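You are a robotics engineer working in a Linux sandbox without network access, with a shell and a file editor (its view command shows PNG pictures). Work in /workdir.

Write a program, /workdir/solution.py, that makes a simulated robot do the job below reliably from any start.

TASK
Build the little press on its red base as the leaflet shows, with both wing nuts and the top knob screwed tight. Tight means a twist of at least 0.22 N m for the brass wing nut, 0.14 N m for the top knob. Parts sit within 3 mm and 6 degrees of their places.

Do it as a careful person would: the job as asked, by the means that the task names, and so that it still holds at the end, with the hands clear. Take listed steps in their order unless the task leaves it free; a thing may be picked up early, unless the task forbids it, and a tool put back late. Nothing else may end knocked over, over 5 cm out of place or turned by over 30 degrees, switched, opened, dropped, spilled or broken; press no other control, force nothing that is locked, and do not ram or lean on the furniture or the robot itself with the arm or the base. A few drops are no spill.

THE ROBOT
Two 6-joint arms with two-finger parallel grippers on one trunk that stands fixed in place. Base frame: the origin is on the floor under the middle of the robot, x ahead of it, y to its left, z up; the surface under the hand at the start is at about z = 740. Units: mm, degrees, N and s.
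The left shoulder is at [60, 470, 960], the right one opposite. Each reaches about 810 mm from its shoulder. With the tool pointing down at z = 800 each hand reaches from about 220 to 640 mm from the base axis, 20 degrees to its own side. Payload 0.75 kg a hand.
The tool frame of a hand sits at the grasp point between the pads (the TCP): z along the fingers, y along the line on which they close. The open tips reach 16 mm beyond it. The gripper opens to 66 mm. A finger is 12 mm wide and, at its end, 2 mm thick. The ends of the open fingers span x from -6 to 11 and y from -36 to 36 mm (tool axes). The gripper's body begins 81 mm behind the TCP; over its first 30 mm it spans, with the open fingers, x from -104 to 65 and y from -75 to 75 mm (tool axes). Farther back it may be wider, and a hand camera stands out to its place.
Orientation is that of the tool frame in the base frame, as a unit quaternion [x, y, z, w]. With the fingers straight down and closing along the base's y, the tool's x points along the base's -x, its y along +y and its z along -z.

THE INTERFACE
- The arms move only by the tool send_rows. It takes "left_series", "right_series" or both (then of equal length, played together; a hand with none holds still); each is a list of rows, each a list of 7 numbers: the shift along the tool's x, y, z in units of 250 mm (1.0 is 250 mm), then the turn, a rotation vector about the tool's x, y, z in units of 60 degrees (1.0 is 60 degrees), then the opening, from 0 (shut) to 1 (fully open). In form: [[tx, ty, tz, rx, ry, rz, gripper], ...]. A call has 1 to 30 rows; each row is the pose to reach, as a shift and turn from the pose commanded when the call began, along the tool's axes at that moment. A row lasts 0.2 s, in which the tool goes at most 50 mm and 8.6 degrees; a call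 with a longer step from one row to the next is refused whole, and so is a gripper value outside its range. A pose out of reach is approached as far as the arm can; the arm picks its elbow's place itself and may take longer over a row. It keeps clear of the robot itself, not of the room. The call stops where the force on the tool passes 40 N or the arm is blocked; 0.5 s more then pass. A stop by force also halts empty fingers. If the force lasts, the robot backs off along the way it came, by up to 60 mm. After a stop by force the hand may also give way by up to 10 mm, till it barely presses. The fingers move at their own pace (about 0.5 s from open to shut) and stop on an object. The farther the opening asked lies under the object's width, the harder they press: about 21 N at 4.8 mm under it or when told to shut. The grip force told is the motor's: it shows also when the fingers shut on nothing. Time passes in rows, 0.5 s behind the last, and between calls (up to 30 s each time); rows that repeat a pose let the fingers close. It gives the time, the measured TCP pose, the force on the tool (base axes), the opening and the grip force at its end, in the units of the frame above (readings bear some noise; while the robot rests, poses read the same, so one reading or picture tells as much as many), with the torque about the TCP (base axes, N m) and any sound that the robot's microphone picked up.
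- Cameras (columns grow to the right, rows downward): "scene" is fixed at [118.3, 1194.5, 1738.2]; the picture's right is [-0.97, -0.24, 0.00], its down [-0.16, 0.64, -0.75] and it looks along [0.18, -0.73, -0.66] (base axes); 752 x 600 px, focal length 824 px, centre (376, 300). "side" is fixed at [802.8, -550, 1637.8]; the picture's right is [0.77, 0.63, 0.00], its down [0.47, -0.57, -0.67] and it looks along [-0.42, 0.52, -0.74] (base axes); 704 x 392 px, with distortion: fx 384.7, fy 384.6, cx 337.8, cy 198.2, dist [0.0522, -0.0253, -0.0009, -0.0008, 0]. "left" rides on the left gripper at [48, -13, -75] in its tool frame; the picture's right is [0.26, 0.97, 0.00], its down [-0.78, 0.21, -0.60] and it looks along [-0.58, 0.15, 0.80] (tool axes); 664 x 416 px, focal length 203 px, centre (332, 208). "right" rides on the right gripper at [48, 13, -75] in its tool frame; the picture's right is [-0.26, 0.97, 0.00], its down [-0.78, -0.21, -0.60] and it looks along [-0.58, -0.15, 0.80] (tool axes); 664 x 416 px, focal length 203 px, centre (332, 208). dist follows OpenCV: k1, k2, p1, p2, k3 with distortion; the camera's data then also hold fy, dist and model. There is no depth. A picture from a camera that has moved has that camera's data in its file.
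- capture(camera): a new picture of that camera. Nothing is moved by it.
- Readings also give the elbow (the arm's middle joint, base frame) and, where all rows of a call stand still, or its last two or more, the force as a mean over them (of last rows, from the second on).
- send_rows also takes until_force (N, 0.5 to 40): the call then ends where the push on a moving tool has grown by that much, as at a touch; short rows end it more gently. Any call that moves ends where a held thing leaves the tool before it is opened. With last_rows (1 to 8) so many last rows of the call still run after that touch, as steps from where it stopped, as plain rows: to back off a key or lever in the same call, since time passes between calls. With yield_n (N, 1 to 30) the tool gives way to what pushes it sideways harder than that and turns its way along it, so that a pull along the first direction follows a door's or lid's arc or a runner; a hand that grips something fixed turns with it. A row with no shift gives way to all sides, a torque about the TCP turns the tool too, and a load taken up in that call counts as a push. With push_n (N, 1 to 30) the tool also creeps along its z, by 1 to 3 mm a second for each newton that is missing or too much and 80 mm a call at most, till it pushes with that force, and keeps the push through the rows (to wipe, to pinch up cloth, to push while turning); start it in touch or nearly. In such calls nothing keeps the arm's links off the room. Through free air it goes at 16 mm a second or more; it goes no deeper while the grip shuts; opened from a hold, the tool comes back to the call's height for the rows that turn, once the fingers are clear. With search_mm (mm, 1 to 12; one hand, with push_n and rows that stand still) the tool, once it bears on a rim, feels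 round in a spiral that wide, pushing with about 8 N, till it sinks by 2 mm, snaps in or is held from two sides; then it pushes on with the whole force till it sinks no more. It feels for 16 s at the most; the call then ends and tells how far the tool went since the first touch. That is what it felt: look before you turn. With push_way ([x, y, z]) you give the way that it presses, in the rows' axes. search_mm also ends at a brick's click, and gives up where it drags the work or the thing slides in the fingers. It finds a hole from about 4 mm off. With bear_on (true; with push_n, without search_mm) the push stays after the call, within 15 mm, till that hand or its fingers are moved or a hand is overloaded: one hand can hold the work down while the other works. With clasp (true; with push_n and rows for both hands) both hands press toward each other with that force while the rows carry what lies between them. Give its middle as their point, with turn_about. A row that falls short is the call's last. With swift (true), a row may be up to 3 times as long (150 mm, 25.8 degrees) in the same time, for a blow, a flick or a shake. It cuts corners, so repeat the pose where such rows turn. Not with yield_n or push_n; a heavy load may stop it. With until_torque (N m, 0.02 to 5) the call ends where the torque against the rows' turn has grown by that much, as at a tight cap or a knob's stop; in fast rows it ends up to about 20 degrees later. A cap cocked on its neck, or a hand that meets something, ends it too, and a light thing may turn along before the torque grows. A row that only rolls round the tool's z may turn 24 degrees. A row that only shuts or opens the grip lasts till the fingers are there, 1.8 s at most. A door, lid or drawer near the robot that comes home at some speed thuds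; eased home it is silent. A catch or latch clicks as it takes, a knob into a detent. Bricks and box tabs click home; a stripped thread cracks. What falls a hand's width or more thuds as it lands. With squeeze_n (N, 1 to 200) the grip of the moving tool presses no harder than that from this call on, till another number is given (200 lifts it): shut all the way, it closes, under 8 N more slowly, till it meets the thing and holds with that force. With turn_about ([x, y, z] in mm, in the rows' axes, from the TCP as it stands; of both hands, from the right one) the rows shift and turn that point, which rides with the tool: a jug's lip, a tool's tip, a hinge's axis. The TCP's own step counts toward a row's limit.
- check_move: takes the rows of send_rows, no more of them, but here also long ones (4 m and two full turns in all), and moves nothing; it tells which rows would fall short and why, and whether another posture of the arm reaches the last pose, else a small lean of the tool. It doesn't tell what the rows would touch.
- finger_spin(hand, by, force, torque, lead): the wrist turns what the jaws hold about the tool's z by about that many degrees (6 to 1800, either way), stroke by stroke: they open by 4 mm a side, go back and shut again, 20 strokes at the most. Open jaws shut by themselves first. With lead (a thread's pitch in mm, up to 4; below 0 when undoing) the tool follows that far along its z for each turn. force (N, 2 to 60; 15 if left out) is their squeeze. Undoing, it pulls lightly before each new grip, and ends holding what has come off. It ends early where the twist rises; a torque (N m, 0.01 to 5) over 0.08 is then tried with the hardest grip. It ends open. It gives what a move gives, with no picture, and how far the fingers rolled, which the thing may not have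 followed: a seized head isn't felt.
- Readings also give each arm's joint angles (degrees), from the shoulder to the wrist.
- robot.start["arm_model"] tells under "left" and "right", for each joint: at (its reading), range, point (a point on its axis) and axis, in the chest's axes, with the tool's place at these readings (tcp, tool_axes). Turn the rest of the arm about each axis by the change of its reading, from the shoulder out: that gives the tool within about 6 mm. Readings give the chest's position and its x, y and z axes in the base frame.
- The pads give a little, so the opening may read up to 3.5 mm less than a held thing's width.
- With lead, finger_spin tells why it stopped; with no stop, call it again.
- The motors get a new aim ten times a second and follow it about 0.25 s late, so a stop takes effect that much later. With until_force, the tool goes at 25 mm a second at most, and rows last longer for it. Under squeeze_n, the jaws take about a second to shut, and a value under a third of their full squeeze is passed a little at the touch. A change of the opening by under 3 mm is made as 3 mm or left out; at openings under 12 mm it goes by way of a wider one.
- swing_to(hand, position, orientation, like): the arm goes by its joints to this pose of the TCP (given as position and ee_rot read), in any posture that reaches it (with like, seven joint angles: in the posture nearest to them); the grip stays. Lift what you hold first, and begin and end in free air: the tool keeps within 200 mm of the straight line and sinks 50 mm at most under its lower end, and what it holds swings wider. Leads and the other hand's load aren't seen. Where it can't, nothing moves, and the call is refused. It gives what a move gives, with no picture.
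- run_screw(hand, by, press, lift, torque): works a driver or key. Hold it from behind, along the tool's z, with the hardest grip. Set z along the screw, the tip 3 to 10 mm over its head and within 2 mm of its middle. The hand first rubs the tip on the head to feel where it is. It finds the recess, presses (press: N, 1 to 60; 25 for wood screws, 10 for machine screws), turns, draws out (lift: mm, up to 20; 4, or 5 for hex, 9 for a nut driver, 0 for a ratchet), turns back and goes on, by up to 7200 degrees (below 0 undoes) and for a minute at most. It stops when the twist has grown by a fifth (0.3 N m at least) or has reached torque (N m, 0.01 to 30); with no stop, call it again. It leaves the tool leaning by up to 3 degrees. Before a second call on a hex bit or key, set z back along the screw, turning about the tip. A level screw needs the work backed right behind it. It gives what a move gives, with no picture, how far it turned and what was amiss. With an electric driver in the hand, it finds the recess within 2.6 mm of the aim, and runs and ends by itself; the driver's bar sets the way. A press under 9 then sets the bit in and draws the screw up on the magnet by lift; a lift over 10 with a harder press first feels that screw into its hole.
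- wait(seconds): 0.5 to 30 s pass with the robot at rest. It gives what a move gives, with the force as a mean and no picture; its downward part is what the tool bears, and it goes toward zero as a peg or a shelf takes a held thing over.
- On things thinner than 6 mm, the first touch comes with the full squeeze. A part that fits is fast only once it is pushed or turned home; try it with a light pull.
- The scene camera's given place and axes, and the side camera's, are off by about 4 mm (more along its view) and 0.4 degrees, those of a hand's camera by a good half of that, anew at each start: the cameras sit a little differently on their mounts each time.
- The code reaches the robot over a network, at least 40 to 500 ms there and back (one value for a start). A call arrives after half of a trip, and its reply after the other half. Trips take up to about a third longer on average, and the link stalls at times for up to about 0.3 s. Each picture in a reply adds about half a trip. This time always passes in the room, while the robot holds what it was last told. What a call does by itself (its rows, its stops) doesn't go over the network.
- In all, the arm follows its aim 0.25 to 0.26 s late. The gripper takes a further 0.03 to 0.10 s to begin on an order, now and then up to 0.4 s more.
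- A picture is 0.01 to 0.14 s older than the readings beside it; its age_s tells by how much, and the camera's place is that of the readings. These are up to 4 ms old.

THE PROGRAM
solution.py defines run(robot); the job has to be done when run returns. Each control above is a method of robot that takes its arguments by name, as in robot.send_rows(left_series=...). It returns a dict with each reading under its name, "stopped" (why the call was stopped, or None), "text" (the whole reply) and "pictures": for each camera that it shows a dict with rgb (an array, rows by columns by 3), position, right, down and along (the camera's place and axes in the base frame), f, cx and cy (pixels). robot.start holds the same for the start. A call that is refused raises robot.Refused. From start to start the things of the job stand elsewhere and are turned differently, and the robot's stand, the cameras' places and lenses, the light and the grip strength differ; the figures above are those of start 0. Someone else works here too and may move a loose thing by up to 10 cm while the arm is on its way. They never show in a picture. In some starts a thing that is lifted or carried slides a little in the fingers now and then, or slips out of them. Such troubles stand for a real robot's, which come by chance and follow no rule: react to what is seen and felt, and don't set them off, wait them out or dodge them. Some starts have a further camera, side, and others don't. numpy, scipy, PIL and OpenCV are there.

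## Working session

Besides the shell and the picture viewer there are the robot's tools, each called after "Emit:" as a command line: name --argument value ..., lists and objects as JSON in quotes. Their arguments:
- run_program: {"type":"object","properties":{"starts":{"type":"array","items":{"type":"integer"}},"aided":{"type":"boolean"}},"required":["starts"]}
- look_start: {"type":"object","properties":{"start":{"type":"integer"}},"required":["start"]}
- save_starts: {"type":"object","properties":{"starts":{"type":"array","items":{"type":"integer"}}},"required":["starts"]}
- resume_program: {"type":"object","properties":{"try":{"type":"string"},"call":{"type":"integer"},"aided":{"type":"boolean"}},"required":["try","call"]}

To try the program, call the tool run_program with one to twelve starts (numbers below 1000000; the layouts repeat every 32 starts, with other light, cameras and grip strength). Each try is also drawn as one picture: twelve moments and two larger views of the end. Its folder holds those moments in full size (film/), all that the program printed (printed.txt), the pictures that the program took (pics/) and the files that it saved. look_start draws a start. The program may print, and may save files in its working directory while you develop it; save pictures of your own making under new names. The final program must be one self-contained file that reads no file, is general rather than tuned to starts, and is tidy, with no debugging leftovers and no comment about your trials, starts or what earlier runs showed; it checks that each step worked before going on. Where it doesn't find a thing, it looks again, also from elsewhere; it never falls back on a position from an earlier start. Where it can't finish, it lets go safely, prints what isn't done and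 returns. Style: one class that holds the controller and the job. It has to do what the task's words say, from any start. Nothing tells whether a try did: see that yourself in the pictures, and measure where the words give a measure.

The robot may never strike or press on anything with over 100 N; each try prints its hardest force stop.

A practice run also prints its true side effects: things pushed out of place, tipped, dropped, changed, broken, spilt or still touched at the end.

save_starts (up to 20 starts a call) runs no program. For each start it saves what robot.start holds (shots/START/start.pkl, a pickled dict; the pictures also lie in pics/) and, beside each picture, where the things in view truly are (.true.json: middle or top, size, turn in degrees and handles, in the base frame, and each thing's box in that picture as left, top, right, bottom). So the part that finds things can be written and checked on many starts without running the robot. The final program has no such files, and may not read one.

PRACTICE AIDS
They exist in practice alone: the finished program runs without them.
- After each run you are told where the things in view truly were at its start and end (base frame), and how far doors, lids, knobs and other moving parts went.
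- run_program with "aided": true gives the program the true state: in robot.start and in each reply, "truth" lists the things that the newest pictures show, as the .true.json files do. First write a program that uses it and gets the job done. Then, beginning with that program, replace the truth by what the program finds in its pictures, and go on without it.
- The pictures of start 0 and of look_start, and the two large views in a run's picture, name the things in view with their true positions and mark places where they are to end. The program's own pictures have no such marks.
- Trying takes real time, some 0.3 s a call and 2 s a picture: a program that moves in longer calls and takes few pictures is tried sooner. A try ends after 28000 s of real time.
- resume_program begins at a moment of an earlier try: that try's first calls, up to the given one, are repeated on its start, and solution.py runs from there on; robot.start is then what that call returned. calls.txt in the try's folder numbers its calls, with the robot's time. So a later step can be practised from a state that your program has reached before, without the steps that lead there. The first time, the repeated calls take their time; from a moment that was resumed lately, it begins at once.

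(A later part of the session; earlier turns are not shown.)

```bash
cd /workdir && cat dev/src/65_hands.py
```

```text
    def bodies(self, *without):
        """The shapes and poses of all that stands on the table."""
        fixed = [(SHAPES[name], pose) for name, pose in (('base', self.base), ('leaflet', self.leaflet))
                 if pose is not None]
        away = (*without, *(arm.held for arm in self.arms))
        return fixed + [(part.kind.shape, part.pose) for part in self.parts if all(part is not it for it in away)]

    def forget(self, part):
        self.mistakes.append((part.kind, apply(part.pose, part.kind.middle)[:2]))
        self.parts = [other for other in self.parts if other is not part]

    def travel(self, arm, tool):
        """Takes the tool to a pose through free air, with the other arm out of the way."""
        for other in self.arms:
            if other is not arm:
                self.park(other)
        self.go_round(arm, joints_for(arm, tool))

    def park(self, arm):
        if not arm.parked:
            self.go_round(arm, PARKED * arm.mirror)
            arm.parked = True

    @staticmethod
    def outline(arm):
        """Points on the fingers and on what they hold."""
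        points = finger_points(max(arm.gap, arm.opening * FULL_GAP))
        return np.vstack([points, apply(arm.grip, arm.held.kind.points)]) if arm.held else points

    def go_round(self, arm, joints):
        path = room_in_joints(joints) > -8 and find_path(arm, joints, self.outline(arm), height_map(self.bodies()))
        if not path:
            raise RuntimeError('there is no free way')
        arm.parked = False
        self.drive(arm, path, hold=1)

    def slide(self, arm, *goals, slow=1):
        """Takes the tool through poses along straight lines."""
        path = [arm.joints]
        for goal in goals:
            path += list(straight(arm, tool_pose(arm, path[-1]), goal))
        self.drive(arm, path[1:], slow=slow)

    def stand_off(self, arm, tool, away):
        """A tool pose drawn back along its axis, or upward where there is more room that way."""
        ways = [away * np.array(way) for way in (-tool[:3, Z], (0, 0, 1), -tool[:3, Z] / 2)]
        tools = np.array([shift(*way) @ tool for way in ways])
        joints = joints_for(arm, tools)
        clear = arm_clearance(arm, np.nan_to_num(joints), self.outline(arm), height_map(self.bodies()))
        return tools[(np.minimum(clear, 6) + np.minimum(room_in_joints(joints) + 5, 0) * 5 - (0, 0.5, 3)).argmax()]

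    def back_off(self, arm, away):
        self.slide(arm, self.stand_off(arm, tool_pose(arm), away))

    @staticmethod
    def nudged(arm, ways, twists, point):
        """The motors' aims that shift a point of the tool by each of the ways, and turn it about the upright.

        The sideways part is left to the wrist, whose joints have the least play.
        """
        aim = forward(arm.aim)
        wrist, lever = apply(aim, -HAND[:3, 3]), aim[:3, :3] @ (point + HAND[:3, 3])
        poses = []
        for way, twist in zip(np.reshape(ways, (-1, 3)), np.ravel(twists)):
            spin = (np.radians(twist) * lever + (-way[1], way[0], 0)) / lever[2]
            rise = shift(z=way[2] - np.cross(spin, lever)[2])
            poses.append(rise @ from_twist(np.r_[wrist, np.degrees(spin)]) @ shift(*-wrist) @ aim)
        aims = backward(np.array(poses))
        if np.isnan(aims).any():
            raise RuntimeError('it is out of reach')
        return aims

    def nudge(self, arm, ways, twists, point):
        if self.send(arm, self.nudged(arm, ways, twists, point)):
            raise RuntimeError('the arm was stopped on its way')

    @staticmethod
    def miss(arm, goal, point):
        tool = tool_pose(arm)
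        return apply(goal, point) - apply(tool, point), to_twist(goal @ inverse(tool))[3:]

    @staticmethod
    def upward_force(arm):
        return arm.reply[arm.side + '_contact_force'][2]

    def bears(self, arm):
        return self.upward_force(arm) > arm.free_force + 4

    def step_down(self, arm, goal, point, depth):
        """One step down, steered toward goal. Returns how far the tool sank."""
        way, spin = self.miss(arm, goal, point)
        self.nudge(arm, (*np.clip(0.7 * way[:2], -2, 2), -depth), 0.6 * spin[2], point)
        sunk = self.miss(arm, goal, point)[0][2] - way[2]
        if depth > 1 and sunk > 0.7 * depth:
            arm.free_force = np.clip((arm.free_force + self.upward_force(arm)) / 2, 2, 8)
        return sunk

    def settle(self, arm, goal, within, below, point=FINGERTIP):
        """Brings the tool to a pose from above, till a point of it is within so much sideways and in height.

        Returns whether it had to move.
        """
        touches = 0
        for step in range(14):
            way, spin = self.miss(arm, goal, point)
            aside, loose = np.hypot(*way[:2]), 1 + step / 10 + 0.5 * (touches > 0)
            if (aside < within * loose and abs(spin[2]) < (within + 0.3) * loose
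                    and -below - 2.5 * (touches > 0) < way[2] < below * loose):
                return step > 0
            if touches > 1 or not -14 < way[2] < below * loose or aside > 7 or np.linalg.norm(spin) > 3:
                self.slide(arm, *[shift(z=up) @ goal for up in ((16, 7) if way[2] > -14 else (7,))])
                touches = 0
            else:
                depth = max(-0.6 * way[2], 0)
                stuck = self.step_down(arm, goal, point, depth) < 0.5 * depth
                touches = touches + 1 if stuck and self.bears(arm) else 0
        raise RuntimeError('the hand does not come to rest in its place')

    def lower(self, arm, goal, point, slack=0.0, deepest=6):
        """Steers the tool down till it bears on something. Returns how high over goal it stays."""
        while (height := -self.miss(arm, goal, point)[0][2]) > -deepest and slack < (3 if self.bears(arm) else 13):
            slack = max(slack + 2.5 - self.step_down(arm, goal, point, 2.5), 0)
        return height

    def wiggle(self, arm, radius, twist, point):
        """Circles with a point of the tool, while it also swings to and fro about the upright."""
        angles = np.arange(1, 17) * np.pi / 4
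        radii = radius * np.minimum(1, np.linspace(0.4, 1.4, 16))
        ways = np.c_[radii * np.cos(angles), radii * np.sin(angles), 0 * angles]
        self.nudge(arm, np.vstack([ways, np.zeros(3)]), np.r_[twist * np.sin(1.5 * angles), 0], point)

    # -------------------------------------------------------------- looking

    def look(self, arm):
        picture = self.robot.capture(camera=arm.side)['pictures'][arm.side]
        arm.joints = backward(inverse(arm.shoulder) @ given_pose(picture) @ inverse(arm.given_mount))
        view = make_view(picture, tool_pose(arm) @ arm.mount)
        hide_fingers(view, arm.mount, arm.gap)
        return view

    def fixed_view(self, camera):
        picture = self.robot.capture(camera=camera)['pictures'][camera]
        return make_view(picture, given_pose(picture))

    def fixed_views(self):
        """Pictures of the cameras in the room, each set right by the base once that is known."""
        views = [self.fixed_view(camera) for camera in self.cameras]
        return views if self.base is None else self.set_right(views)

    def set_right(self, views):
        sound = []
        for view in views:
            fit = fit_base(view, self.base, spread(10, 10, 4, .3, .3, .3), 25, self.bodies()[2:])
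            if fit.quality > 0.25 and fit.weight > 80:
                view.pose = self.base @ inverse(fit.pose) @ view.pose
                sound.append(view)
        return sound

    def survey(self, round_number):
        """Pictures of the whole table, from other places in each round."""
        views = []
        for arm in self.arms:
            self.set_opening(arm, FULL_GAP)
            for joints in SURVEY + ELSEWHERE[round_number % len(ELSEWHERE)]:
                with suppress(RuntimeError):
                    self.travel(arm, tool_pose(arm, joints * arm.mirror))
                    views.append(self.look(arm))
            self.park(arm)
        return views + self.fixed_views()

    def take_stock(self):
        """Finds the loose parts: those that are still where they were, and the others anew."""
        for round_number in range(len(ELSEWHERE)):
            views = self.survey(round_number)
            if round_number == 0:
                self.leaflet = next(pose for pose in (find_leaflet(views, self.base), self.leaflet) if pose is not None)
                self.parts = [part for part in self.parts if part.seat is not None or self.is_there(part, views)]
            for name in 2 * ('wheel', 'hoop', 'beam', 'stave', 'nut', 'knob', 'plate'):
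                while self.missing(KINDS[name]) and self.find_another(KINDS[name], views):
                    pass
            if not any(map(self.missing, KINDS.values())):
                return

    def is_there(self, part, views):
        others = self.bodies(part)
        fits = [fit_part(view, part.kind, part.pose, spread(1, 1, 1, .5, .5, 1), others)
                for view in nearest_views(views, part.kind, spot_of(part.kind, part.pose), others)]
        return bool(fits) and np.mean([fit.quality for fit in fits]) > 0.35

    def missing(self, kind):
        return len(kind.seats) - sum(part.kind is kind for part in self.parts)

    def find_another(self, kind, views):
        """Adds the likeliest part of this kind that the pictures show on the table. Returns whether there is one."""
        best, most = None, 0.0
        for place, score in islice(likely_places(views, kind.name, self.bodies()), 4):
            score *= 0.6 ** sum(other is kind and np.linalg.norm(at - place) < 20 for other, at in self.mistakes)
            if 0.7 * score > most:
                pose, quality = identify(views, kind, place, self.bodies())
                middles = [(apply(part.pose, part.kind.middle) - apply(pose, kind.middle))[:2] for part in self.parts]
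                if quality > 0.28 and quality * score > most and all(np.linalg.norm(way) > 12 for way in middles):
                    best, most = pose, quality * score
        if most:
            self.parts.append(SimpleNamespace(kind=kind, pose=best, seat=None, done=False, turned=0.0, contrast=0.0))
        return most > 0

    def measure(self, view, part, guesses, slides, doubt, nearby=()):
        """Fits a part to a picture, from its present pose, from those nearby and from the likeliest of the guesses."""
        others = self.bodies(part)
        fit = fit_part(view, part.kind, part.pose, doubt, others)
        for guess in nearby if fit.quality < 0.6 else ():
            other = fit_part(view, part.kind, guess, doubt, others)
            if other.quality > fit.quality + 0.03:
                fit = other
        for guess in search_shape([view], part.kind.shape, guesses, slides, others)[:2]:
            if np.abs(to_twist(inverse(fit.pose) @ guess)).max() > 2:
                other = fit_part(view, part.kind, guess, 4 * doubt, others)
                swing = tilt_of(inverse(part.pose) @ other.pose)
                if other.sound and other.quality > fit.sound * (fit.quality + 0.03 + swing / 120):
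                    fit = other
        if fit.sound:
            part.pose = fit.pose
        return fit

    def measure_lying(self, arm, part, reach):
        """Measures a part that has been lying about, in whichever way it may have come to lie."""
        view, kind = self.look(arm), part.kind
        fit = self.measure(view, part, [part.pose], level_slides(reach, 1.5), spread(2, 2, 1, 1, 1, 4))
        other, = fit_resting([view], kind, spot_of(kind, part.pose), reach, self.bodies(part))
        if other.sound and other.quality > fit.quality + 0.03:
            ways = [other.pose, other.pose @ END_FOR_END] if kind.name == 'stave' else [other.pose]
            nearest = max(ways, key=lambda way: way[:3, Z] @ part.pose[:3, Z])
            part.contrast *= nearest[:3, Z] @ part.pose[:3, Z] > 0.8
            part.pose = nearest
        elif not fit.sound:
            self.forget(part)
            raise RuntimeError('it is not where it was')
        if kind.name == 'stave':
            part.contrast = min(part.contrast, 0.7) + band_contrast(view, part.pose, self.bodies(part))

    def tell_ends(self, part):
        """A stave's outline is much the same end for end: tells its foot from its top by its dark bands."""
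        for arm, view in islice(self.look_round(self.arms, apply(part.pose, part.kind.middle), (80, 110), 8), 5):
            if self.measure(view, part, [part.pose], level_slides(6, 1), spread(2, 2, 1, 2, 2, 4)).sound:
                part.contrast += band_contrast(view, part.pose, self.bodies(part))
            if abs(part.contrast) > 0.9:
                break
        if part.contrast < 0:
            part.pose = part.pose @ END_FOR_END
        part.contrast = 1.0

    def measure_held(self, arm, view, *grips):
        """Measures how a part sits in the fingers, in which it may have slid or swung."""
        part, tool, width = arm.held, tool_pose(arm), arm.plan.width
        part.pose = tool @ arm.grip
        swings = np.r_[turn(Y, np.arange(-24, 25, 8)), turn(X, np.linspace(-1, 1, 6) * min(3 + width / 2, 18))]
        wide_swings = turn(Y, np.arange(-90, 91, 7.5))
        lever = np.kron(np.eye(2), part.pose[:3, :3]) @ carry_over(inverse(arm.grip) @ shift(*PAD))
        doubt = lever @ spread(1.5, .15, 1.5, .7, 1.5, .2 + width / 50) @ lever.T
        plane = tool[:3, [X, Z, Y]].T
        nearby = shift(*(level_slides(3, 3) @ plane).T) @ part.pose
        for turns in (swings, wide_swings):
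            guesses = tool @ np.array([*shift(*PAD) @ turns @ shift(*-PAD) @ arm.grip, *grips])
            if self.measure(view, part, guesses, level_slides(9, 1) @ plane, doubt, nearby).sound:
                break
        arm.grip = inverse(tool) @ part.pose

    def base_error(self, view, others):
        """The move that takes the base from where it is to where this picture has it."""
        fit = fit_shape(view, SHAPES['base'], self.base, spread(.7, .7, .7, .15, .15, .15), others, (3, 2, 2))
        return fit.pose @ inverse(self.base) if fit.quality > 0.3 else np.eye(4)

    def sight_seat(self, view, part, place, rise=0):
        """Whether a picture shows a part at its place in the press; it is then taken to be there."""
        error = self.base_error(view, self.bodies()[2:])
        fit = fit_seated(view, part.kind, error @ place, rise, self.bodies(part))
        off = to_twist(inverse(error @ place) @ fit.pose)
        if fit.sound and np.linalg.norm(off[:2]) < 2.5 and tilt_of(fit.pose) < 5:
            spin = turn(Z, yaw_of(inverse(place) @ fit.pose) * part.kind.round)
            part.pose = place @ shift(z=off[2] * (rise > 0)) @ spin
            return True
        return False

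    def check_seats(self, parts, *first_views):
        """Makes sure that parts are at their places in the press, looking from elsewhere if need be.

        One that is not is measured as it lies, and counts as loose again unless it has been screwed on.
        """
        kind, views = parts[0].kind, []
        top = np.mean([apply(part.pose, (0, 0, 2 * kind.middle[Z])) for part in parts], 0)
        elsewhere = islice(self.look_round(self.arms, top, (80, 110), 16), 4 if kind.name == 'stave' else 2)
        for view in chain(first_views, (view for _, view in elsewhere)):
            views.append(view)
            if not (parts := [part for part in parts if not self.sight_seat(view, part, part.pose)]):
                return
        for part in parts:
            pose = fit_astray(views, kind, part.pose, self.bodies(part))
            if pose is None:
                self.forget(part)
            else:
                part.pose, part.done, part.seat = pose, False, part.seat if part.turned else None
        raise RuntimeError('it does not sit right')

    def unbound(self):
        """The staves that stand in the base while no hoop holds them; a touch may tip them."""
        seated = [part for part in self.parts if part.done]
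        bound = any(part.kind.name == 'hoop' for part in seated)
        return [part for part in seated if part.kind.name == 'stave' and not bound]

    # -------------------------------------------------------------- taking and setting down

    @staticmethod
    def grasp_pose(plan):
        """The tool pose for a grasp on a part as it lies, with the fingertips clear of the table."""
        part, level = plan.part, levelled(plan.part.kind, plan.part.pose) @ plan.grasp
        tool = shift(*apply(part.pose @ plan.grasp, PAD) - apply(level, PAD)) @ level
        lowest = apply(tool, finger_points(plan.width + part.kind.spare))[:, 2].min()
        return shift(z=max(TABLE_Z + 1.5 - lowest, 0)) @ tool

    def pick_up(self, plan):
        """Takes a part in the planned grasp. Returns False if it lies otherwise than the plan assumed."""
        arm, part, planned = plan.arm, plan.part, self.grasp_pose(plan)
        self.set_opening(arm, FULL_GAP)
        self.travel(arm, self.stand_off(arm, planned, 95 if part.kind.name == 'beam' else 60))
        self.measure_lying(arm, part, 20)
        if part.kind.name == 'stave' and part.contrast < 0.35:
            self.tell_ends(part)
            return False
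        change = to_twist(inverse(planned) @ self.grasp_pose(plan))
        if np.linalg.norm(change[:3]) > 9 or np.linalg.norm(change[3:]) > 12:
            return False
        self.set_opening(arm, plan.width + part.kind.spare)
        self.slide(arm, self.stand_off(arm, self.grasp_pose(plan), 25))
        self.measure(self.look(arm), part, [part.pose], level_slides(6, 1), spread(2, 2, .7, .7, .7, 4))
        goal = self.grasp_pose(plan)
        self.settle(arm, goal, 1.0, 2.0)
        if tilt_of(part.pose) > 45 and apply(goal, FINGERTIP)[2] < TABLE_Z + 8:
            self.lower(arm, goal, FINGERTIP)
            self.relax(arm)
        self.set_gap(arm, 0, hold=2)
        leeway = 9 if part.kind.name == 'nut' and plan.seat is None else 4
        if abs(arm.gap + 1 - plan.width) > leeway or arm.gap < plan.width / 2:
            self.set_gap(arm, plan.width + part.kind.spare)
            raise RuntimeError('the grip missed')
        untouched = inverse(tool_pose(arm)) @ part.pose
        off = to_twist(shift(*-PAD) @ untouched @ plan.grasp @ shift(*PAD))
        arm.held, arm.plan = part, plan
        arm.grip = shift(*PAD) @ from_twist(off * (1, 0, 1, 1, 1, 0)) @ shift(*-PAD) @ inverse(plan.grasp)
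        self.draw_near(arm)
        self.slide(arm, shift(z=18) @ tool_pose(arm))
        self.measure_held(arm, self.look(arm), untouched)
        return True

    def draw_near(self, arm):
        """Slides the gripped part over the free table toward the shoulder, till that is strong enough to lift it."""
        tool, weight = tool_pose(arm), arm.held.kind.weight
        if strain(arm.joints, weight) < MOST_STRAIN + 0.3:
            return
        share, waist = np.linspace(0, 2, 31), arm.stand @ turn(Z, arm.joints[0])
        swings = turn(Z, np.outer(np.arange(-21, 22, 1.5), np.minimum(share, 1)))
        paths = joints_for(arm, waist @ swings @ shift(-120 * np.maximum(share - 1, 0)) @ inverse(waist) @ tool)
        clear = arm_clearance(arm, np.nan_to_num(paths).reshape(-1, 6), self.outline(arm), height_map(self.bodies()))
        clear = np.where(room_in_joints(paths) > -6, np.minimum(clear, 6).reshape(-1, len(share)), -2)
        free = np.minimum.accumulate(clear, 1) >= np.clip(clear[0, 0], 0, 2)
        costs = np.maximum(strain(paths, weight), MOST_STRAIN) + np.linalg.norm(paths - arm.joints, axis=2) / 300
        costs -= np.cumsum(clear, 1) / np.arange(1, len(share) + 1) / 20
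        way, end = np.unravel_index(np.where(free, costs, np.inf).argmin(), costs.shape)
        self.drive(arm, paths[way, :end + 1], free=False, slow=2)

    @staticmethod
    def tool_for(arm, target):
        """The tool pose that puts the held part at target; a round part may stay turned as it is."""
        spin = yaw_of(arm.plan.grasp @ arm.grip) if arm.held.kind.round else 0
        return target @ turn(Z, spin) @ inverse(arm.grip)

    def let_go(self, arm, spare):
        part = arm.held
        part.pose = tool_pose(arm) @ arm.grip
        self.relax(arm)
        arm.held, arm.free_force = None, 3.5
        self.set_gap(arm, arm.plan.width + spare, hold=1)
        self.back_off(arm, 85 if part.kind.name == 'beam' else 45)

    def set_down(self, arm, target):
        """Sets the held part down on the table; one that is to tip into its rest is not pressed on it."""
        self.travel(arm, shift(z=25) @ self.tool_for(arm, target))
        self.measure_held(arm, self.look(arm))
        goal = self.tool_for(arm, target)
        self.slide(arm, shift(z=6) @ goal)
        tipping = nearest_rest(arm.held.kind, target)[2, :3] @ target[2, :3] < 0.98
        self.lower(arm, goal, arm.grip[:3, 3], deepest=-1 if tipping else 6)
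        self.let_go(arm, arm.held.kind.spare)

    def put_aside(self, arm):
        """Sets the held part down on a free spot, as upright as the grip allows, or where it came from."""
        kind, layers = arm.held.kind, height_map(self.bodies())
        puts = np.vstack([[levelled(kind, arm.plan.origin)], free_places(kind, kind.stands, layers, self.base)[0]])
        costs = station_costs(arm, puts @ inverse(arm.grip), arm.plan.width + kind.spare, 15, layers, 8, kind.weight)
        for best in (costs + tilt_of(puts) / 10).argsort()[:4]:
            with suppress(RuntimeError):
                if arm.held:
                    self.set_down(arm, puts[best])
        if arm.held:
            self.lower(arm, shift(z=TABLE_Z - arm.held.pose[2, 3]) @ tool_pose(arm), FINGERTIP)
            self.let_go(arm, kind.spare)

    def relay(self, plan):
        """Sets the held part down on the table, to be taken again in another grasp."""
        self.set_down(plan.arm, plan.target)
        plan.part.pose = plan.rest
        self.measure_lying(plan.arm, plan.part, 20)

    # -------------------------------------------------------------- fitting parts into the press

    def sight_place(self, arm, target):
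        """Looks at the held part and at the base. Returns the tool pose that puts the part at target."""
        view = self.look(arm)
        self.measure_held(arm, view)
        error = self.base_error(view, self.bodies()[2:] + [(arm.held.kind.shape, arm.held.pose)])
        goal = self.tool_for(arm, error @ target)
        if abs(to_twist(arm.grip @ arm.plan.grasp)[4]) > 10:
            layers = height_map(self.bodies())
            if np.isinf(station_costs(arm, (shift(z=2) @ goal)[None], arm.gap, 25, layers, 1)):
                raise RuntimeError('it has swung too far in the fingers')
        return goal

    @staticmethod
    def raised(arm, tool, way):
        """A tool pose shifted by way. Beyond easy reach the held part also leans toward the shoulder, about its foot."""
        tool = shift(*way) @ tool
        pivot = facing(arm, apply(tool @ arm.grip, arm.held.kind.foot))
        tools = pivot @ turn(Y, -np.arange(0, 9, 2)) @ inverse(pivot) @ tool
        return tools[np.minimum(np.nan_to_num(joints_for(arm, tools)[:, 2]), JOINT_LOW[2]).argmax()]

    def hover(self, arm, target):
        """Brings the held part just over target, and returns the tool pose that puts it there.

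        What is askew is set right at the start of the approach, clear of the parts in the press.
        """
        kind = arm.held.kind
        for again in range(3):
            goal = self.sight_place(arm, target)
            way, spin = self.miss(arm, goal, arm.grip[:3, 3])
            if np.hypot(*way[:2]) > 4 or np.linalg.norm(spin) > 2.5:
                self.slide(arm, self.raised(arm, tool_pose(arm), (0, 0, max(kind.approach[Z] + way[Z], 0))),
                           self.raised(arm, goal, target[:3, :3] @ kind.approach))
            elif again:
                break
            self.slide(arm, *[shift(z=kind.entry + up) @ goal for up in (20, 11)], slow=1 + (kind.name == 'stave'))
        return goal

    def bring_in(self, plan):
        """Lowers the held part into its place, aiming a little to another side in each further attempt."""
        arm, kind = plan.arm, plan.part.kind
        self.travel(arm, self.raised(arm, self.tool_for(arm, plan.target), plan.target[:3, :3] @ kind.approach))
        for attempt in range(7):
            pivot = shift(z=kind.foot[2] or 400) @ turn(Z, 137.5 * attempt)
            target = plan.target @ pivot @ turn(X, np.degrees(1.4 * (attempt > 1) / pivot[2, 3])) @ inverse(pivot)
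            goal = self.hover(arm, target)
            point = apply(arm.grip, kind.foot)
            self.settle(arm, shift(z=kind.entry + 6) @ goal, 0.7, 4, point)
            over_staves = apply(goal, finger_points(arm.gap))[:, 2].min() - TABLE_Z - FLOOR_Z - STAVE_HEIGHT
            deepest = np.clip(over_staves - 2.5, -1.5, 6) if kind.name == 'hoop' else 6
            left = self.lower(arm, goal, point, 0, deepest)
            for radius in (2, 3.5):
                if left > 2.5:
                    self.wiggle(arm, radius, 0.6 * radius * (kind.name == 'beam'), point)
                    left = self.lower(arm, goal, point, 2, deepest)
            if left < 2.5 and (not kind.pitch or self.catch_thread(arm, point)):
                return
            self.slide(arm, shift(z=kind.entry + 12 - max(left, 0)) @ tool_pose(arm))
        raise RuntimeError('it does not go in')

    def catch_thread(self, arm, point):
        """Gives the held part its first turn on the stud, and tries with a light pull whether it holds."""
        tool = tool_pose(arm)
        axis = apply(tool, point)
        turns = turn(Z, -np.linspace(0, FIRST_TURN, 10)[1:])
        path = joints_for(arm, shift(*axis - (0, 0, 2)) @ turns @ shift(*-axis) @ tool)
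        self.drive(arm, path[np.logical_and.accumulate(room_in_joints(path) > -7)], free=False)
        height = apply(tool_pose(arm), point)[2]
        for _ in range(12):
            self.nudge(arm, (0, 0, 3), 0, point)
            if self.upward_force(arm) < -10:
                return True
            if apply(tool_pose(arm), point)[2] > height + 4:
                break
        return False

    def fit_in(self, plan):
        arm, part, kind = plan.arm, plan.part, plan.part.kind
        self.bring_in(plan)
        self.let_go(arm, 11 if kind.name == 'hoop' else kind.spare if kind.pitch else 16)
        part.pose = plan.target if kind.pitch else shift(z=-kind.drop) @ plan.target
        part.seat, part.done, part.turned = plan.seat, not kind.pitch, 0.0
        self.check_seats(self.unbound() or [part], self.look(arm))
        self.shunned[kind.name][:] = 0
```

```bash
cd /workdir && cat dev/src/70_job.py
```

```text
    # -------------------------------------------------------------- screwing

    def driver_pose(self, part, axis_at, gap):
        """The arm and tool pose, as upright as reach allows, from which the wrist can turn a part."""
        layers, choices = height_map(self.bodies(part)), []
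        for arm in self.arms:
            for lean in np.arange(0, 41, 2.0):
                rise = lean / 12 if part.kind.name == 'nut' else 0
                tool = facing(arm, axis_at + (0, 0, rise)) @ turn(Y, -lean) @ DOWN @ shift(z=-10)
                joints = np.tile(joints_for(arm, tool), (9, 1))
                joints[:, 5] = np.linspace(-160, 160, 9)
                if min(room_in_joints(joints[4]), room_in_joints(joints_for(arm, tool @ shift(z=-32))) + 11) > 6:
                    clear = arm_clearance(arm, joints, finger_points(gap) - (0, 0, 8), layers).min()
                    choices.append((lean + 30 * (clear < 0), lean, arm, tool_pose(arm, joints[4])))
        if not choices:
            raise RuntimeError('it is out of reach')
        return min(choices, key=lambda choice: choice[0])[1:]

    def turn_wrist(self, arm, roll, first=(), **options):
        """Rolls the wrist to an angle, after the aims in first. Returns whether it was stopped."""
        stopped = self.send(arm, [*first, np.r_[arm.aim[:5], roll]], **options)
        if stopped:
            arm.aim = arm.joints + joint_play(arm.joints)[0]
        return bool(stopped)

    def rest(self, arm, **options):
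        """Relaxes a free arm. If it then moves, that tells where its motors truly aim."""
        before = arm.joints
        self.relax(arm, **options)
        arm.aim = arm.aim + 1.2 * (arm.joints - before)

    def reach_back(self, arm, goal, gap, roll):
        """Opens the fingers, rolls back, and steers the tool to its place over the stud, off which it creeps."""
        self.set_opening(arm, gap)
        self.rest(arm, squeeze_n=200)
        if self.turn_wrist(arm, roll) and self.turn_wrist(arm, roll):
            raise RuntimeError('the fingers are caught')
        for _ in range(3):
            if self.settle(arm, goal @ turn(Z, roll), 1.5, 2.5, ON_AXIS):
                self.rest(arm)
            if abs(self.miss(arm, goal, ON_AXIS)[0][2]) < 3.5:
                return

    @staticmethod
    def twist(arm):
        """The torque with which the wrist tightens, in N m."""
        return -np.dot(arm.reply[arm.side + '_ft_torque'], tool_pose(arm)[:3, Z])

    def take_over(self, arm, tool, part, seat, gap, roll):
        """Brings the open fingers, rolled so, round a part on its stud. Returns the unrolled tool's pose for that."""
        self.set_opening(arm, gap)
        self.travel(arm, tool @ turn(Z, roll) @ shift(z=-32))
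        view = self.look(arm)
        self.sight_seat(view, part, seat, part.kind.drop)
        goal = self.base_error(view, self.bodies()[2:]) @ tool
        self.slide(arm, goal @ turn(Z, roll) @ shift(z=-8))
        self.settle(arm, shift(z=1.5) @ goal @ turn(Z, roll), 1.0, 1.5, ON_AXIS)
        return goal

    def tighten(self, arm, target, last):
        """Rolls on in small steps while the twist grows. Returns whether it has reached the target."""
        twists = [0.0]
        while arm.aim[5] < last and (len(twists) < 8 or max(twists[-4:]) > 0.12):
            self.turn_wrist(arm, arm.aim[5] + 3.5)
            twists.append(self.twist(arm))
            if sum(twists[-2:]) > 2 * target or twists[-1] > target + 0.06:
                return True
        return False

    def screw_nut(self, part, seat):
        """Runs a wing nut down with the fingers set like a fork beside its boss, and tightens it."""
        _, arm, tool = self.driver_pose(part, seat[:3, 3] + (0, 0, 15), 56)
        goal = self.take_over(arm, tool, part, seat, 56, wrap(yaw_of(inverse(tool) @ part.pose) + 75, 180) - 75)
        free = yaw_of(inverse(tool) @ part.pose)
        for _ in range(24):
            start = wrap(free + 75, 180) - 75
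            part.turned += 180
            self.reach_back(arm, goal, 56, start)
            self.set_opening(arm, 26)
            self.turn_wrist(arm, max(start, min(start + 60, -70)), [arm.aim])
            while arm.aim[5] < 100 and self.turn_wrist(arm, 105, until_torque=0.12):
                if self.tighten(arm, TIGHT['nut'], 166):
                    self.turn_wrist(arm, arm.joints[5] - 12)
                    return arm
            free = arm.joints[5] - 50
            self.turn_wrist(arm, arm.joints[5] - 8)
        raise RuntimeError('it does not come tight')

    def screw_knob(self, part, seat):
        """Runs the knob down in a light grip, which slips when it seats, and tightens it in a hard one."""
        lean, arm, tool = self.driver_pose(part, seat[:3, 3] + (0, 0, 17 + part.kind.drop), 40)
        swing = np.interp(lean, (4, 14, 20), (150, 80, 45))
        goal = self.take_over(arm, tool, part, seat, 40, -swing)
        for _ in range(12):
            turns = max(part.kind.drop / part.kind.pitch - part.turned / 360, 0.8)
            for _ in range(round(turns * 180 / swing)):
                self.grip_knob(arm, part, goal, -swing, 8)
                self.turn_wrist(arm, swing)
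                part.turned += 2 * swing
            self.grip_knob(arm, part, goal, -30, 200)
            if self.tighten(arm, TIGHT['knob'], 45):
                self.turn_wrist(arm, arm.joints[5])
                self.set_gap(arm, 40)
                return arm
        raise RuntimeError('it does not come tight')

    def grip_knob(self, arm, part, goal, roll, squeeze):
        sunk = min(part.turned / 360 * part.kind.pitch, part.kind.drop)
        self.reach_back(arm, shift(z=-sunk) @ goal, 40, roll)
        self.set_gap(arm, 0, squeeze_n=squeeze)
        if not 22 < arm.gap < 32:
            raise RuntimeError('the grip missed')

    def screw_down(self, part):
        seat = self.base @ part.kind.seats[part.seat]
        arm = (self.screw_nut if part.kind.name == 'nut' else self.screw_knob)(part, seat)
        self.back_off(arm, 40)
        if part.turned < 0.85 * 360 * part.kind.drop / part.kind.pitch:
            raise RuntimeError('it binds before its seat')
        part.pose = seat
        self.check_seats([part], self.look(arm))
        part.done = True

    # -------------------------------------------------------------- planning

    def loose(self, kind):
        return [part for part in self.parts if part.kind is kind and part.seat is None]

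    def press(self):
        """The bodies on the table without the loose parts."""
        return self.bodies(*[part for part in self.parts if part.seat is None])

    def open_seats(self, kind):
        taken = [part.seat for part in self.parts if part.kind is kind]
        return [number for number in range(len(kind.seats)) if number not in taken]

    def start_costs(self, part, layers):
        kind = part.kind
        costs = grasp_costs(self.arms, kind, levelled(kind, part.pose)[None], kind.spare, 15, layers)[0]
        return costs + kind.costs + self.shunned[kind.name]

    def plan_direct(self, part, number, layers):
        """The best move that takes a part straight to a seat."""
        goals, at_goals = goal_costs(self.arms, part.kind, self.base @ part.kind.seats[number], layers)
        upright = 0 if tilt_of(part.pose) < 12 else np.inf
        plan = plan_leg(self.arms, part, self.start_costs(part, layers), goals, goals, at_goals + upright)
        plan.seat = number
        return plan

    def plan_relay(self, parts, number, press, keep_free=()):
        """The best move that sets one of the parts down where it can be taken on to a seat of this press."""
        kind = parts[0].kind
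        _, at_goals = goal_costs(self.arms, kind, self.base @ kind.seats[number], height_map(press))
        layers = height_map([*self.bodies(), *press, *keep_free])
        ways = kind.stands[:1] if all(tilt_of(part.pose) < 12 for part in parts) else kind.stands
        puts, stands = free_places(kind, ways, layers, self.base)
        if not len(puts):
            return SimpleNamespace(cost=np.inf)
        onward = relay_costs(self.arms, kind, puts, stands, at_goals, layers)
        return cheapest(plan_leg(self.arms, part, self.start_costs(part, height_map(self.bodies(part))),
                                 puts, stands, onward) for part in parts)

    def plan_fitting(self, kind):
        """The next move for a part of this kind, toward the seat that is hardest to get at."""
        layers = height_map(self.press())
        at_seats = {number: goal_costs(self.arms, kind, self.base @ kind.seats[number], layers)[1].min()
                    for number in self.open_seats(kind)}
        number = max(at_seats, key=at_seats.get)
        best = cheapest(self.plan_direct(part, number, height_map(self.bodies(part))) for part in self.loose(kind))
        if best.cost > at_seats[number] + RELAY_COST + 1:
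            best = cheapest([best, self.plan_relay(self.loose(kind), number, self.press())])
        if not np.isfinite(best.cost):
            raise RuntimeError('no grasp can be found for it')
        return best

    def plan_ahead(self, kind):
        """A move that gets a part out of a place where it would be shut in when its turn comes, or None."""
        kinds, between_arms = list(KINDS.values()), (ELBOW_ROOM, shift(self.base[0, 3] - TABLE_FRONT, 0, TABLE_Z))
        for step in range(list(KINDS).index(kind.name), len(kinds)):
            earlier = kinds[:step + (kinds[step].name == 'stave')]
            press = [(other.shape, self.base @ seat) for other in earlier for seat in other.seats]
            gone = [part for part in self.parts if part.kind.name in list(KINDS)[:step + 1]]
            for part in self.loose(kinds[step]):
                then = self.start_costs(part, height_map(self.bodies(*gone) + press)).min()
                if then < 8:
                    continue
                now = self.start_costs(part, height_map(self.bodies(part))).min()
                for other in self.in_the_way(part, min(now, then)):
                    keep_free = [*press, between_arms, (ELBOW_ROOM, spot_of(part.kind, part.pose))]
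                    if (plan := self.plan_relay([other], 0, self.press(), keep_free)).cost < 40:
                        return plan
                for keep_free in ([between_arms], []) if then > now + 4 else ():
                    if (plan := self.plan_relay([part], 0, self.press() + press, keep_free)).cost < then + 25:
                        return plan
        return None

    def in_the_way(self, part, cost):
        """The loose parts that stand in the way of a grasp on a part that is much better than this cost."""
        alone = self.start_costs(part, height_map(self.press()))
        if cost < max(alone.min() + 6, 16):
            return []
        return [other for other in self.parts if other.seat is None and other is not part
                and self.start_costs(part, height_map(self.press() + [(other.kind.shape, other.pose)]))
                .flat[alone.argmin()] > alone.min() + 3]

    def shun(self, plan):
        """Makes a grasp that has failed, and those like it, dearer."""
        kind = plan.part.kind
        apart = to_twist(inverse(plan.grasp) @ kind.grasps)
        like = np.exp(-np.square(apart / np.repeat([15, 25], 3)).sum(1))
        self.shunned[kind.name][[arm is plan.arm for arm in self.arms]] += 2.5 * like

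    # -------------------------------------------------------------- the job

    def get_bearings(self):
        views = [make_view(picture, given_pose(picture)) for picture in self.robot.start['pictures'].values()]
        for arm in self.arms:
            self.park(arm)
        fixed = self.fixed_views()
        self.base = find_base(fixed)
        if self.base is None:
            self.base = find_base(views + fixed + [self.look(arm) for arm in self.arms])
        if self.base is None:
            self.base = find_base(self.survey(0))
        if self.base is None:
            raise RuntimeError('the base is nowhere to be seen')
        self.leaflet = self.base @ shift(225)
        self.leaflet = next(pose for pose in (find_leaflet(self.set_right(fixed) or fixed, self.base), self.leaflet)
                            if pose is not None)
        for arm in self.arms:
            self.calibrate_on_base(arm)
        self.take_stock()

    def undone(self):
        """The kinds of part that are not yet all in place, in the leaflet's order."""
        return [kind for kind in KINDS.values()
                if sum(part.kind is kind and part.done for part in self.parts) < len(kind.seats)]

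    def advance(self, kind):
        """Makes the next move of the step for this kind of part."""
        for part in self.parts:
            if part.seat is not None and not part.done:
                return self.screw_down(part)
        if not self.loose(kind):
            raise RuntimeError('it is nowhere to be seen')
        plan = self.plan_ahead(kind) or self.plan_fitting(kind)
        try:
            if self.pick_up(plan):
                (self.relay if plan.seat is None else self.fit_in)(plan)
        except RuntimeError:
            if any(part is plan.part for part in self.parts):
                self.shun(plan)
            raise

    def withdraw(self):
        """Puts back what the hands hold and takes them clear."""
        for arm in self.arms:
            if arm.held:
                with suppress(RuntimeError):
                    self.slide(arm, self.raised(arm, tool_pose(arm), (0, 0, arm.held.kind.approach[Z] - 10)))
            if arm.held:
                self.put_aside(arm)
            if not arm.parked:
                with suppress(RuntimeError):
                    if not arm.held and arm.opening == 0:
                        self.set_gap(arm, arm.gap + 10, squeeze_n=200)
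                    self.back_off(arm, 40)
                self.park(arm)

    def build(self):
        self.get_bearings()
        setbacks = 0
        for _ in range(MOST_MOVES):
            if not self.undone() or setbacks > MOST_SETBACKS:
                return
            kind = self.undone()[0]
            try:
                self.advance(kind)
            except RuntimeError as trouble:
                print(f'{kind.name}: {trouble}')
                setbacks += 1
                self.withdraw()
                if self.unbound():
                    with suppress(RuntimeError):
                        self.check_seats(self.unbound())
                self.take_stock()

    def run(self):
        try:
            self.build()
        except (RuntimeError, self.robot.Refused) as trouble:
            print(f'Cannot go on: {trouble}')
        with suppress(RuntimeError, self.robot.Refused):
            self.withdraw()
        names = [kind.name for kind in self.undone()]
        print('Not done: ' + ', '.join(names) if names else 'The press is built.')


def run(robot):
    PressBuilder(robot).run()
```

```bash
cd /workdir && sed -n 1,60p dev/ck.py | head -60; sed -n 90,102p runs/032_start110/calls.txt | cut -c1-300; grep -l "out of reach" runs/0{2[6-9],3}*/calls.txt | head -30
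```

```text
from dbg import *
import pickle
def load_ck(run,n):
    st=pickle.load(open(f'/workdir/runs/{run}/ck/{n}.pkl','rb')); d=PressBuilder.__new__(PressBuilder); d.__dict__.update(st)
    for p in d.parts: p.kind=KINDS[p.kind]
    d.shunned={name:np.zeros((2,len(k.grasps))) for name,k in KINDS.items()}
    return d
def calls(run): return {c[0]:c for c in pickle.load(open(f'/workdir/runs/{run}/calls.pkl','rb'))}
def flight(run,ckn,n,side):
    """true-ish joints along the rows of call n"""
    d=load_ck(run,ckn); C=calls(run); arm=d.arms[side=='right']
    prev=max(k for k in C if k<n and C[k][1]!='capture')
    T0=PressBuilder.read_pose(C[prev][3],side)
    rows=np.array(C[n][2][side+'_series'])[:,:6]*np.repeat([250,60],3)
    return d,arm,np.array([backward(inverse(arm.shoulder)@T0@from_twist(r)) for r in rows])
90 223.6 s send_rows
91 224.6 s send_rows
92 225.6 s send_rows
93 227.1 s send_rows
94 228.2 s send_rows
95 228.5 s capture
96 230.8 s send_rows
97 231.8 s send_rows
98 232.0 s capture
99 237.5 s send_rows
100 238.4 s send_rows
101 245.2 s send_rows
102 246.6 s send_rows
```

```bash
cd /workdir && cat dev/devrun.py | head -150; cat dev/t61.py
```

```text
import os
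os.environ['OMP_NUM_THREADS']='1'; os.environ['OPENBLAS_NUM_THREADS']='1'
from dbg import *
import copy, traceback, sys, resource
cv2.setNumThreads(1)
class Proxy:
    def __init__(s,robot): s.r=robot; s.n=0; s.start=robot.start; s.Refused=robot.Refused; s.truth=robot.start.get('truth'); s.last=robot.start; s.t=0; s.calls=[]; s.log=print
    def __getattr__(s,name):
        f=getattr(s.r,name)
        def call(**kw):
            r=f(**kw); s.n+=1
            if r.get('truth'): s.truth=r['truth']
            if 'time_s' in r: s.t=r['time_s']
            if name!='capture': s.last=r
            s.calls.append((s.n,name,kw,{k:v for k,v in r.items() if k not in('pictures','text') and (k!='truth' or not s.calls or v!=s.seen)})); s.seen=r.get('truth')
            if r.get('stopped'): s.log('STOPPED',r['stopped'][:110])
            odd=[l for l in r.get('text','').split('\n') if l and not l.startswith(('time_s','left','right','chest','stopped','truth','stops so far'))]
            if odd and name!='capture': s.log('TEXT',str(odd)[:200])
            return r
        return call
def short(T): return '[%.1f %.1f %.1f y%.0f t%.0f]'%(*T[:3,3],yaw_of(T),tilt_of(T))
def traced(name,show=lambda s,*a,**k:''):
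    def method(s,*a,**k):
        s.say('>',name,show(s,*a,**k)); s.depth+=1
        try: r=getattr(PressBuilder,name)(s,*a,**k)
        except RuntimeError as e: s.say('!!',name,e); raise
        finally: s.depth-=1
        if isinstance(r,(bool,float,np.floating)): s.say('<',name,r if isinstance(r,bool) else round(float(r),2))
        return r
    return method
class Dev(PressBuilder):
    skip=(); limit=1e9
    def __init__(s,robot,resume=None,**options):
        p=Proxy(robot); s.robot=p; s.depth=0; s.trace=None; p.log=s.say; os.makedirs('views',exist_ok=True); os.makedirs('ck',exist_ok=True)
        if resume:
            st=pickle.load(open(f'/workdir/runs/{resume}.pkl','rb')); p.n=st.pop('n'); s.__dict__.update(st); s.depth=0
            for part in s.parts: part.kind=KINDS[part.kind]; part.contrast=getattr(part,'contrast',0.)
            s.shunned={name:np.zeros((2,len(k.grasps))) for name,k in KINDS.items()}
            for a in s.arms: a.plan=None
        else: super().__init__(p)
        s.resumed=bool(resume); s.__dict__.update(options)
    def say(s,*a):
        with open('log.txt','a') as f: print('%d %.0fs'%(s.robot.n,s.robot.t),' '*s.depth,*a,file=f)
    def checkpoint(s):
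        if any(a.held for a in s.arms): return
        kinds=[p.kind for p in s.parts]; plans=[a.plan for a in s.arms]; replies=[a.reply for a in s.arms]
        for p in s.parts: p.kind=p.kind.name
        for a in s.arms: a.plan=None; a.reply={k:v for k,v in a.reply.items() if k not in('pictures','truth')}
        st={k:v for k,v in s.__dict__.items() if k not in('robot','trace')}; st['n']=s.robot.n
        pickle.dump(st,open(f'ck/{s.robot.n}.pkl','wb'))
        for p,k in zip(s.parts,kinds): p.kind=k
        for a,p,r in zip(s.arms,plans,replies): a.plan=p; a.reply=r
    def keep(s,view):
        arm=view.arm
        if not hasattr(view,'png'): view.png=cv2.imencode('.png',view.rgb)[1],cv2.imencode('.png',view.hidden)[1]
        d=dict(rgb=view.png[0],hidden=view.png[1],focal=view.focal,centre=view.centre,size=view.size,pose=view.pose,white=view.white,fits=view.fits,
               bodies=[('base',s.base)]*(s.base is not None)+[(p.kind.name,p.pose) for p in s.parts],truth=view.truth,leaflet=s.leaflet,side=None)
        if arm: d.update(side=arm.side,gap=arm.gap,mount=arm.mount,joints=arm.joints,tool=tool_pose(arm),held=arm.held and arm.held.kind.name,grip=arm.grip)
        pickle.dump(d,open('views/%04d.pkl'%view.n,'wb'))
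    def look(s,arm):
        v=super().look(arm); v.n=s.robot.n; v.arm=arm; v.fits=[]; v.truth=s.robot.truth; s.keep(v); return v
    def fixed_view(s,camera):
        v=super().fixed_view(camera); v.n=s.robot.n; v.arm=None; v.fits=[]; v.truth=s.robot.truth; s.keep(v); return v
    def set_right(s,views):
        out=super().set_right(views)
        for v in out: s.keep(v)
        if len(out)<len(views): s.say('fixed views dropped',len(views)-len(out))
        return out
    def survey(s,k):
        views=super().survey(k); s.say('SURVEY',k,[v.n for v in views]); return views
    def tell(s,name,pose):
        c=[t for t in s.robot.truth or [] if NAMES.get(t['name'])==name]
        if not c: return ''
        t=min(c,key=lambda t:np.linalg.norm(true_pose(t)[:3,3]-pose[:3,3]))
        return 'true %s y%d t%d z%s'%(np.array(t['centre']).astype(int),t['yaw'],t['tilt'],np.array(t['foot_top_z']).astype(int))
    def take_stock(s,*v):
        t0=time.process_time(); before=list(s.parts); traced('take_stock')(s,*v)
        s.say('stock cpu %.0f'%(time.process_time()-t0),len(s.parts),'parts; leaflet',short(s.leaflet))
        for p in s.parts:
            if all(p is not o for o in before): s.say('   new',p.kind.name,short(p.pose),s.tell(p.kind.name,p.pose))
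    def measure(s,view,part,*a):
        before=part.pose; f=super().measure(view,part,*a)
        view.fits.append((part.kind.name,before,f.pose,f.quality)); s.keep(view)
        s.say('fit',part.kind.name,'q%.2f w%d'%(f.quality,f.weight),short(f.pose),'moved',to_twist(inverse(before)@f.pose).round(1),s.tell(part.kind.name,f.pose))
        return f
    def measure_lying(s,arm,part,reach):
        super().measure_lying(arm,part,reach); s.say('lies',short(part.pose),'contrast %.2f'%part.contrast)
    def measure_held(s,arm,*a):
        super().measure_held(arm,*a); s.say('in hand',to_twist(shift(*-PAD)@arm.grip@arm.plan.grasp@shift(*PAD)).round(1))
    def sight_base(s,arm,view):
        before=view.pose; n=len(arm.sightings); super().sight_base(arm,view); ok=len(arm.sightings)>n
        s.say('base',arm.side,ok,'pred',to_twist(inverse(s.base)@before@arm.sightings[-1][1]).round(1) if ok else '')
    def base_error(s,view,others):
        e=super().base_error(view,others); view.fits.append(('base',s.base,e@s.base,0)); s.keep(view); s.say('base error',to_twist(inverse(s.base)@e@s.base).round(1)); return e
    def sight_seat(s,view,part,place,rise=0):
        r=super().sight_seat(view,part,place,rise); f=fit_seated(view,part.kind,view.fits[-1][2]@inverse(s.base)@place,rise,s.bodies(part))
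        view.fits.append((part.kind.name,place,f.pose,f.quality)); s.keep(view)
        s.say('seat',part.kind.name,r,'q%.2f w%d'%(f.quality,f.weight),to_twist(inverse(place)@f.pose).round(1),s.tell(part.kind.name,place)); return r
    def sight_place(s,arm,target):
        g=super().sight_place(arm,target); w,r=s.miss(arm,g,arm.grip[:3,3]); s.say('place miss',w.round(1),r.round(1),'elbow %d'%arm.joints[2]); return g
    def settle(s,arm,goal,within,below,point=FINGERTIP):
        s.trace=(goal,point,[])
        try: return super().settle(arm,goal,within,below,point)
        finally: t=s.trace; s.trace=None; s.say('settle',' '.join(t[2]),s.miss(arm,goal,point)[1].round(1),'elbow %d'%arm.joints[2])
    def lower(s,arm,goal,point,*a,**k):
        s.trace=(goal,point,[])
        try: return super().lower(arm,goal,point,*a,**k)
        finally: t=s.trace; s.trace=None; s.say('lower',' '.join(t[2]),s.miss(arm,goal,point)[1].round(1))
    def slide(s,arm,*a,**k):
        super().slide(arm,*a,**k)
        if s.trace: s.trace[2].append('S(%.1f %.1f %.1f)'%(*-s.miss(arm,*s.trace[:2])[0],))
    def nudge(s,arm,*a,**k):
        super().nudge(arm,*a,**k)
        if s.trace: s.trace[2].append('(%.1f %.1f %.1f|%.0f)'%(*-s.miss(arm,*s.trace[:2])[0],arm.reply[arm.side+'_contact_force'][2]))
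    def draw_near(s,arm):
        q=arm.joints; T=tool_pose(arm); super().draw_near(arm)
        if arm.joints is not q: s.say('drawn',(tool_pose(arm)-T)[:3,3].round(),'G %.1f -> %.1f'%(strain(q,3.5),strain(arm.joints,3.5)),np.round(arm.reply[arm.side+'_contact_force']),s.tell('beam',arm.held.pose))
    def wiggle(s,arm,*a,**k):
        z=tool_pose(arm)[2,3]; super().wiggle(arm,*a,**k); s.say('wiggle sank %.1f'%(z-tool_pose(arm)[2,3]))
    def set_gap(s,arm,gap,**kw):
        super().set_gap(arm,gap,**kw); s.say('gap',round(gap,1),'->',arm.gap,'force',arm.reply[arm.side+'_grasp_force'])
    def turn_wrist(s,arm,roll,*a,**k):
        r=super().turn_wrist(arm,roll,*a,**k)
        s.say('roll %.1f -> %.1f twist %.2f gap %.1f'%(roll,arm.joints[5],s.twist(arm),arm.gap),'F',np.round(arm.reply[arm.side+'_contact_force']).astype(int),'off',(-s.miss(arm,s.goal,ON_AXIS)[0]).round(1),s.tell(s.screwing.kind.name,s.screwing.pose)[5:]); return r
    def take_over(s,*a):
        s.goal=super().take_over(*a); return s.goal
    def driver_pose(s,part,*a):
        s.screwing=part; r=super().driver_pose(part,*a); s.say('driver',r[1].side,'lean',r[0]); return r
    def undone(s): return [k for k in super().undone() if k.name not in s.skip]
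    def get_bearings(s):
        if s.resumed: return
        super().get_bearings(); s.say('BASE',s.base[:2,3].round(1))
        for a in s.arms: s.say(a.side,'errors',a.errors.round(1))
    def advance(s,kind):
        if s.robot.t>s.limit: raise TimeoutError
        s.checkpoint(); s.t0=time.process_time(); s.say('ADVANCE',kind.name); super().advance(kind)
    pick_up=traced('pick_up',lambda s,p:'%s %s cost %.1f seat %s lean %d %d w%.0f %s -> %s cpu %.0f'%(p.part.kind.name,p.arm.side,p.cost,p.seat,180-tilt_of(p.part.pose@p.grasp),180-tilt_of(p.target@p.grasp),p.width,short(p.part.pose),short(p.target),time.process_time()-s.t0))
    for _n in 'tell_ends hover check_seats relay fit_in catch_thread screw_down tighten withdraw put_aside'.split(): locals()[_n]=traced(_n)
    def finish(s):
        s.say('END undone',[k.name for k in s.undone()])
        pickle.dump(s.robot.calls,open('calls.pkl','wb')); s.say('cpu %.0f s, %d MB'%(time.process_time(),resource.getrusage(0).ru_maxrss/1024))
def guarded(d,f=lambda d:d.run()):
    try: f(d)
    except Exception: traceback.print_exc(file=sys.stdout)
    d.finish()
def start_number(): return int(os.getcwd().split('start')[-1])
from ck import *
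import sys
run=sys.argv[1]; C=calls(run); side=sys.argv[4]
sh=shift(60,470*(1 if side=='left' else -1),960)
for n in range(int(sys.argv[2]),int(sys.argv[3])):
    _,name,kw,r=C[n]
    if name=='capture' or side+'_series' not in kw: continue
    T=PressBuilder.read_pose(r,side); q=backward(inverse(sh)@T); F=np.array(r[side+'_contact_force']); M=np.array(r[side+'_ft_torque'])
    up,fo,to=sh@np.array(link_poses(q)); wr=(fo@FOREARM)[:3,3]; pa=(fo@turn(Z,q[3]))[:3,Y]
    tau=[(M+np.cross((T[:3,3]-p)/1000,F))@a for p,a in ((sh[:3,3],np.array([0,0,1])),(sh[:3,3],up[:3,Y]),(fo[:3,3],up[:3,Y]),(wr,fo[:3,Z]),(wr,pa))]
    print(n,len(kw[side+'_series']),q.round(1),'F',F.round(),'|%d|'%np.linalg.norm(F),'tau',np.round(tau,1),(r['stopped'] or '')[:18], T[:3,3].round())
```

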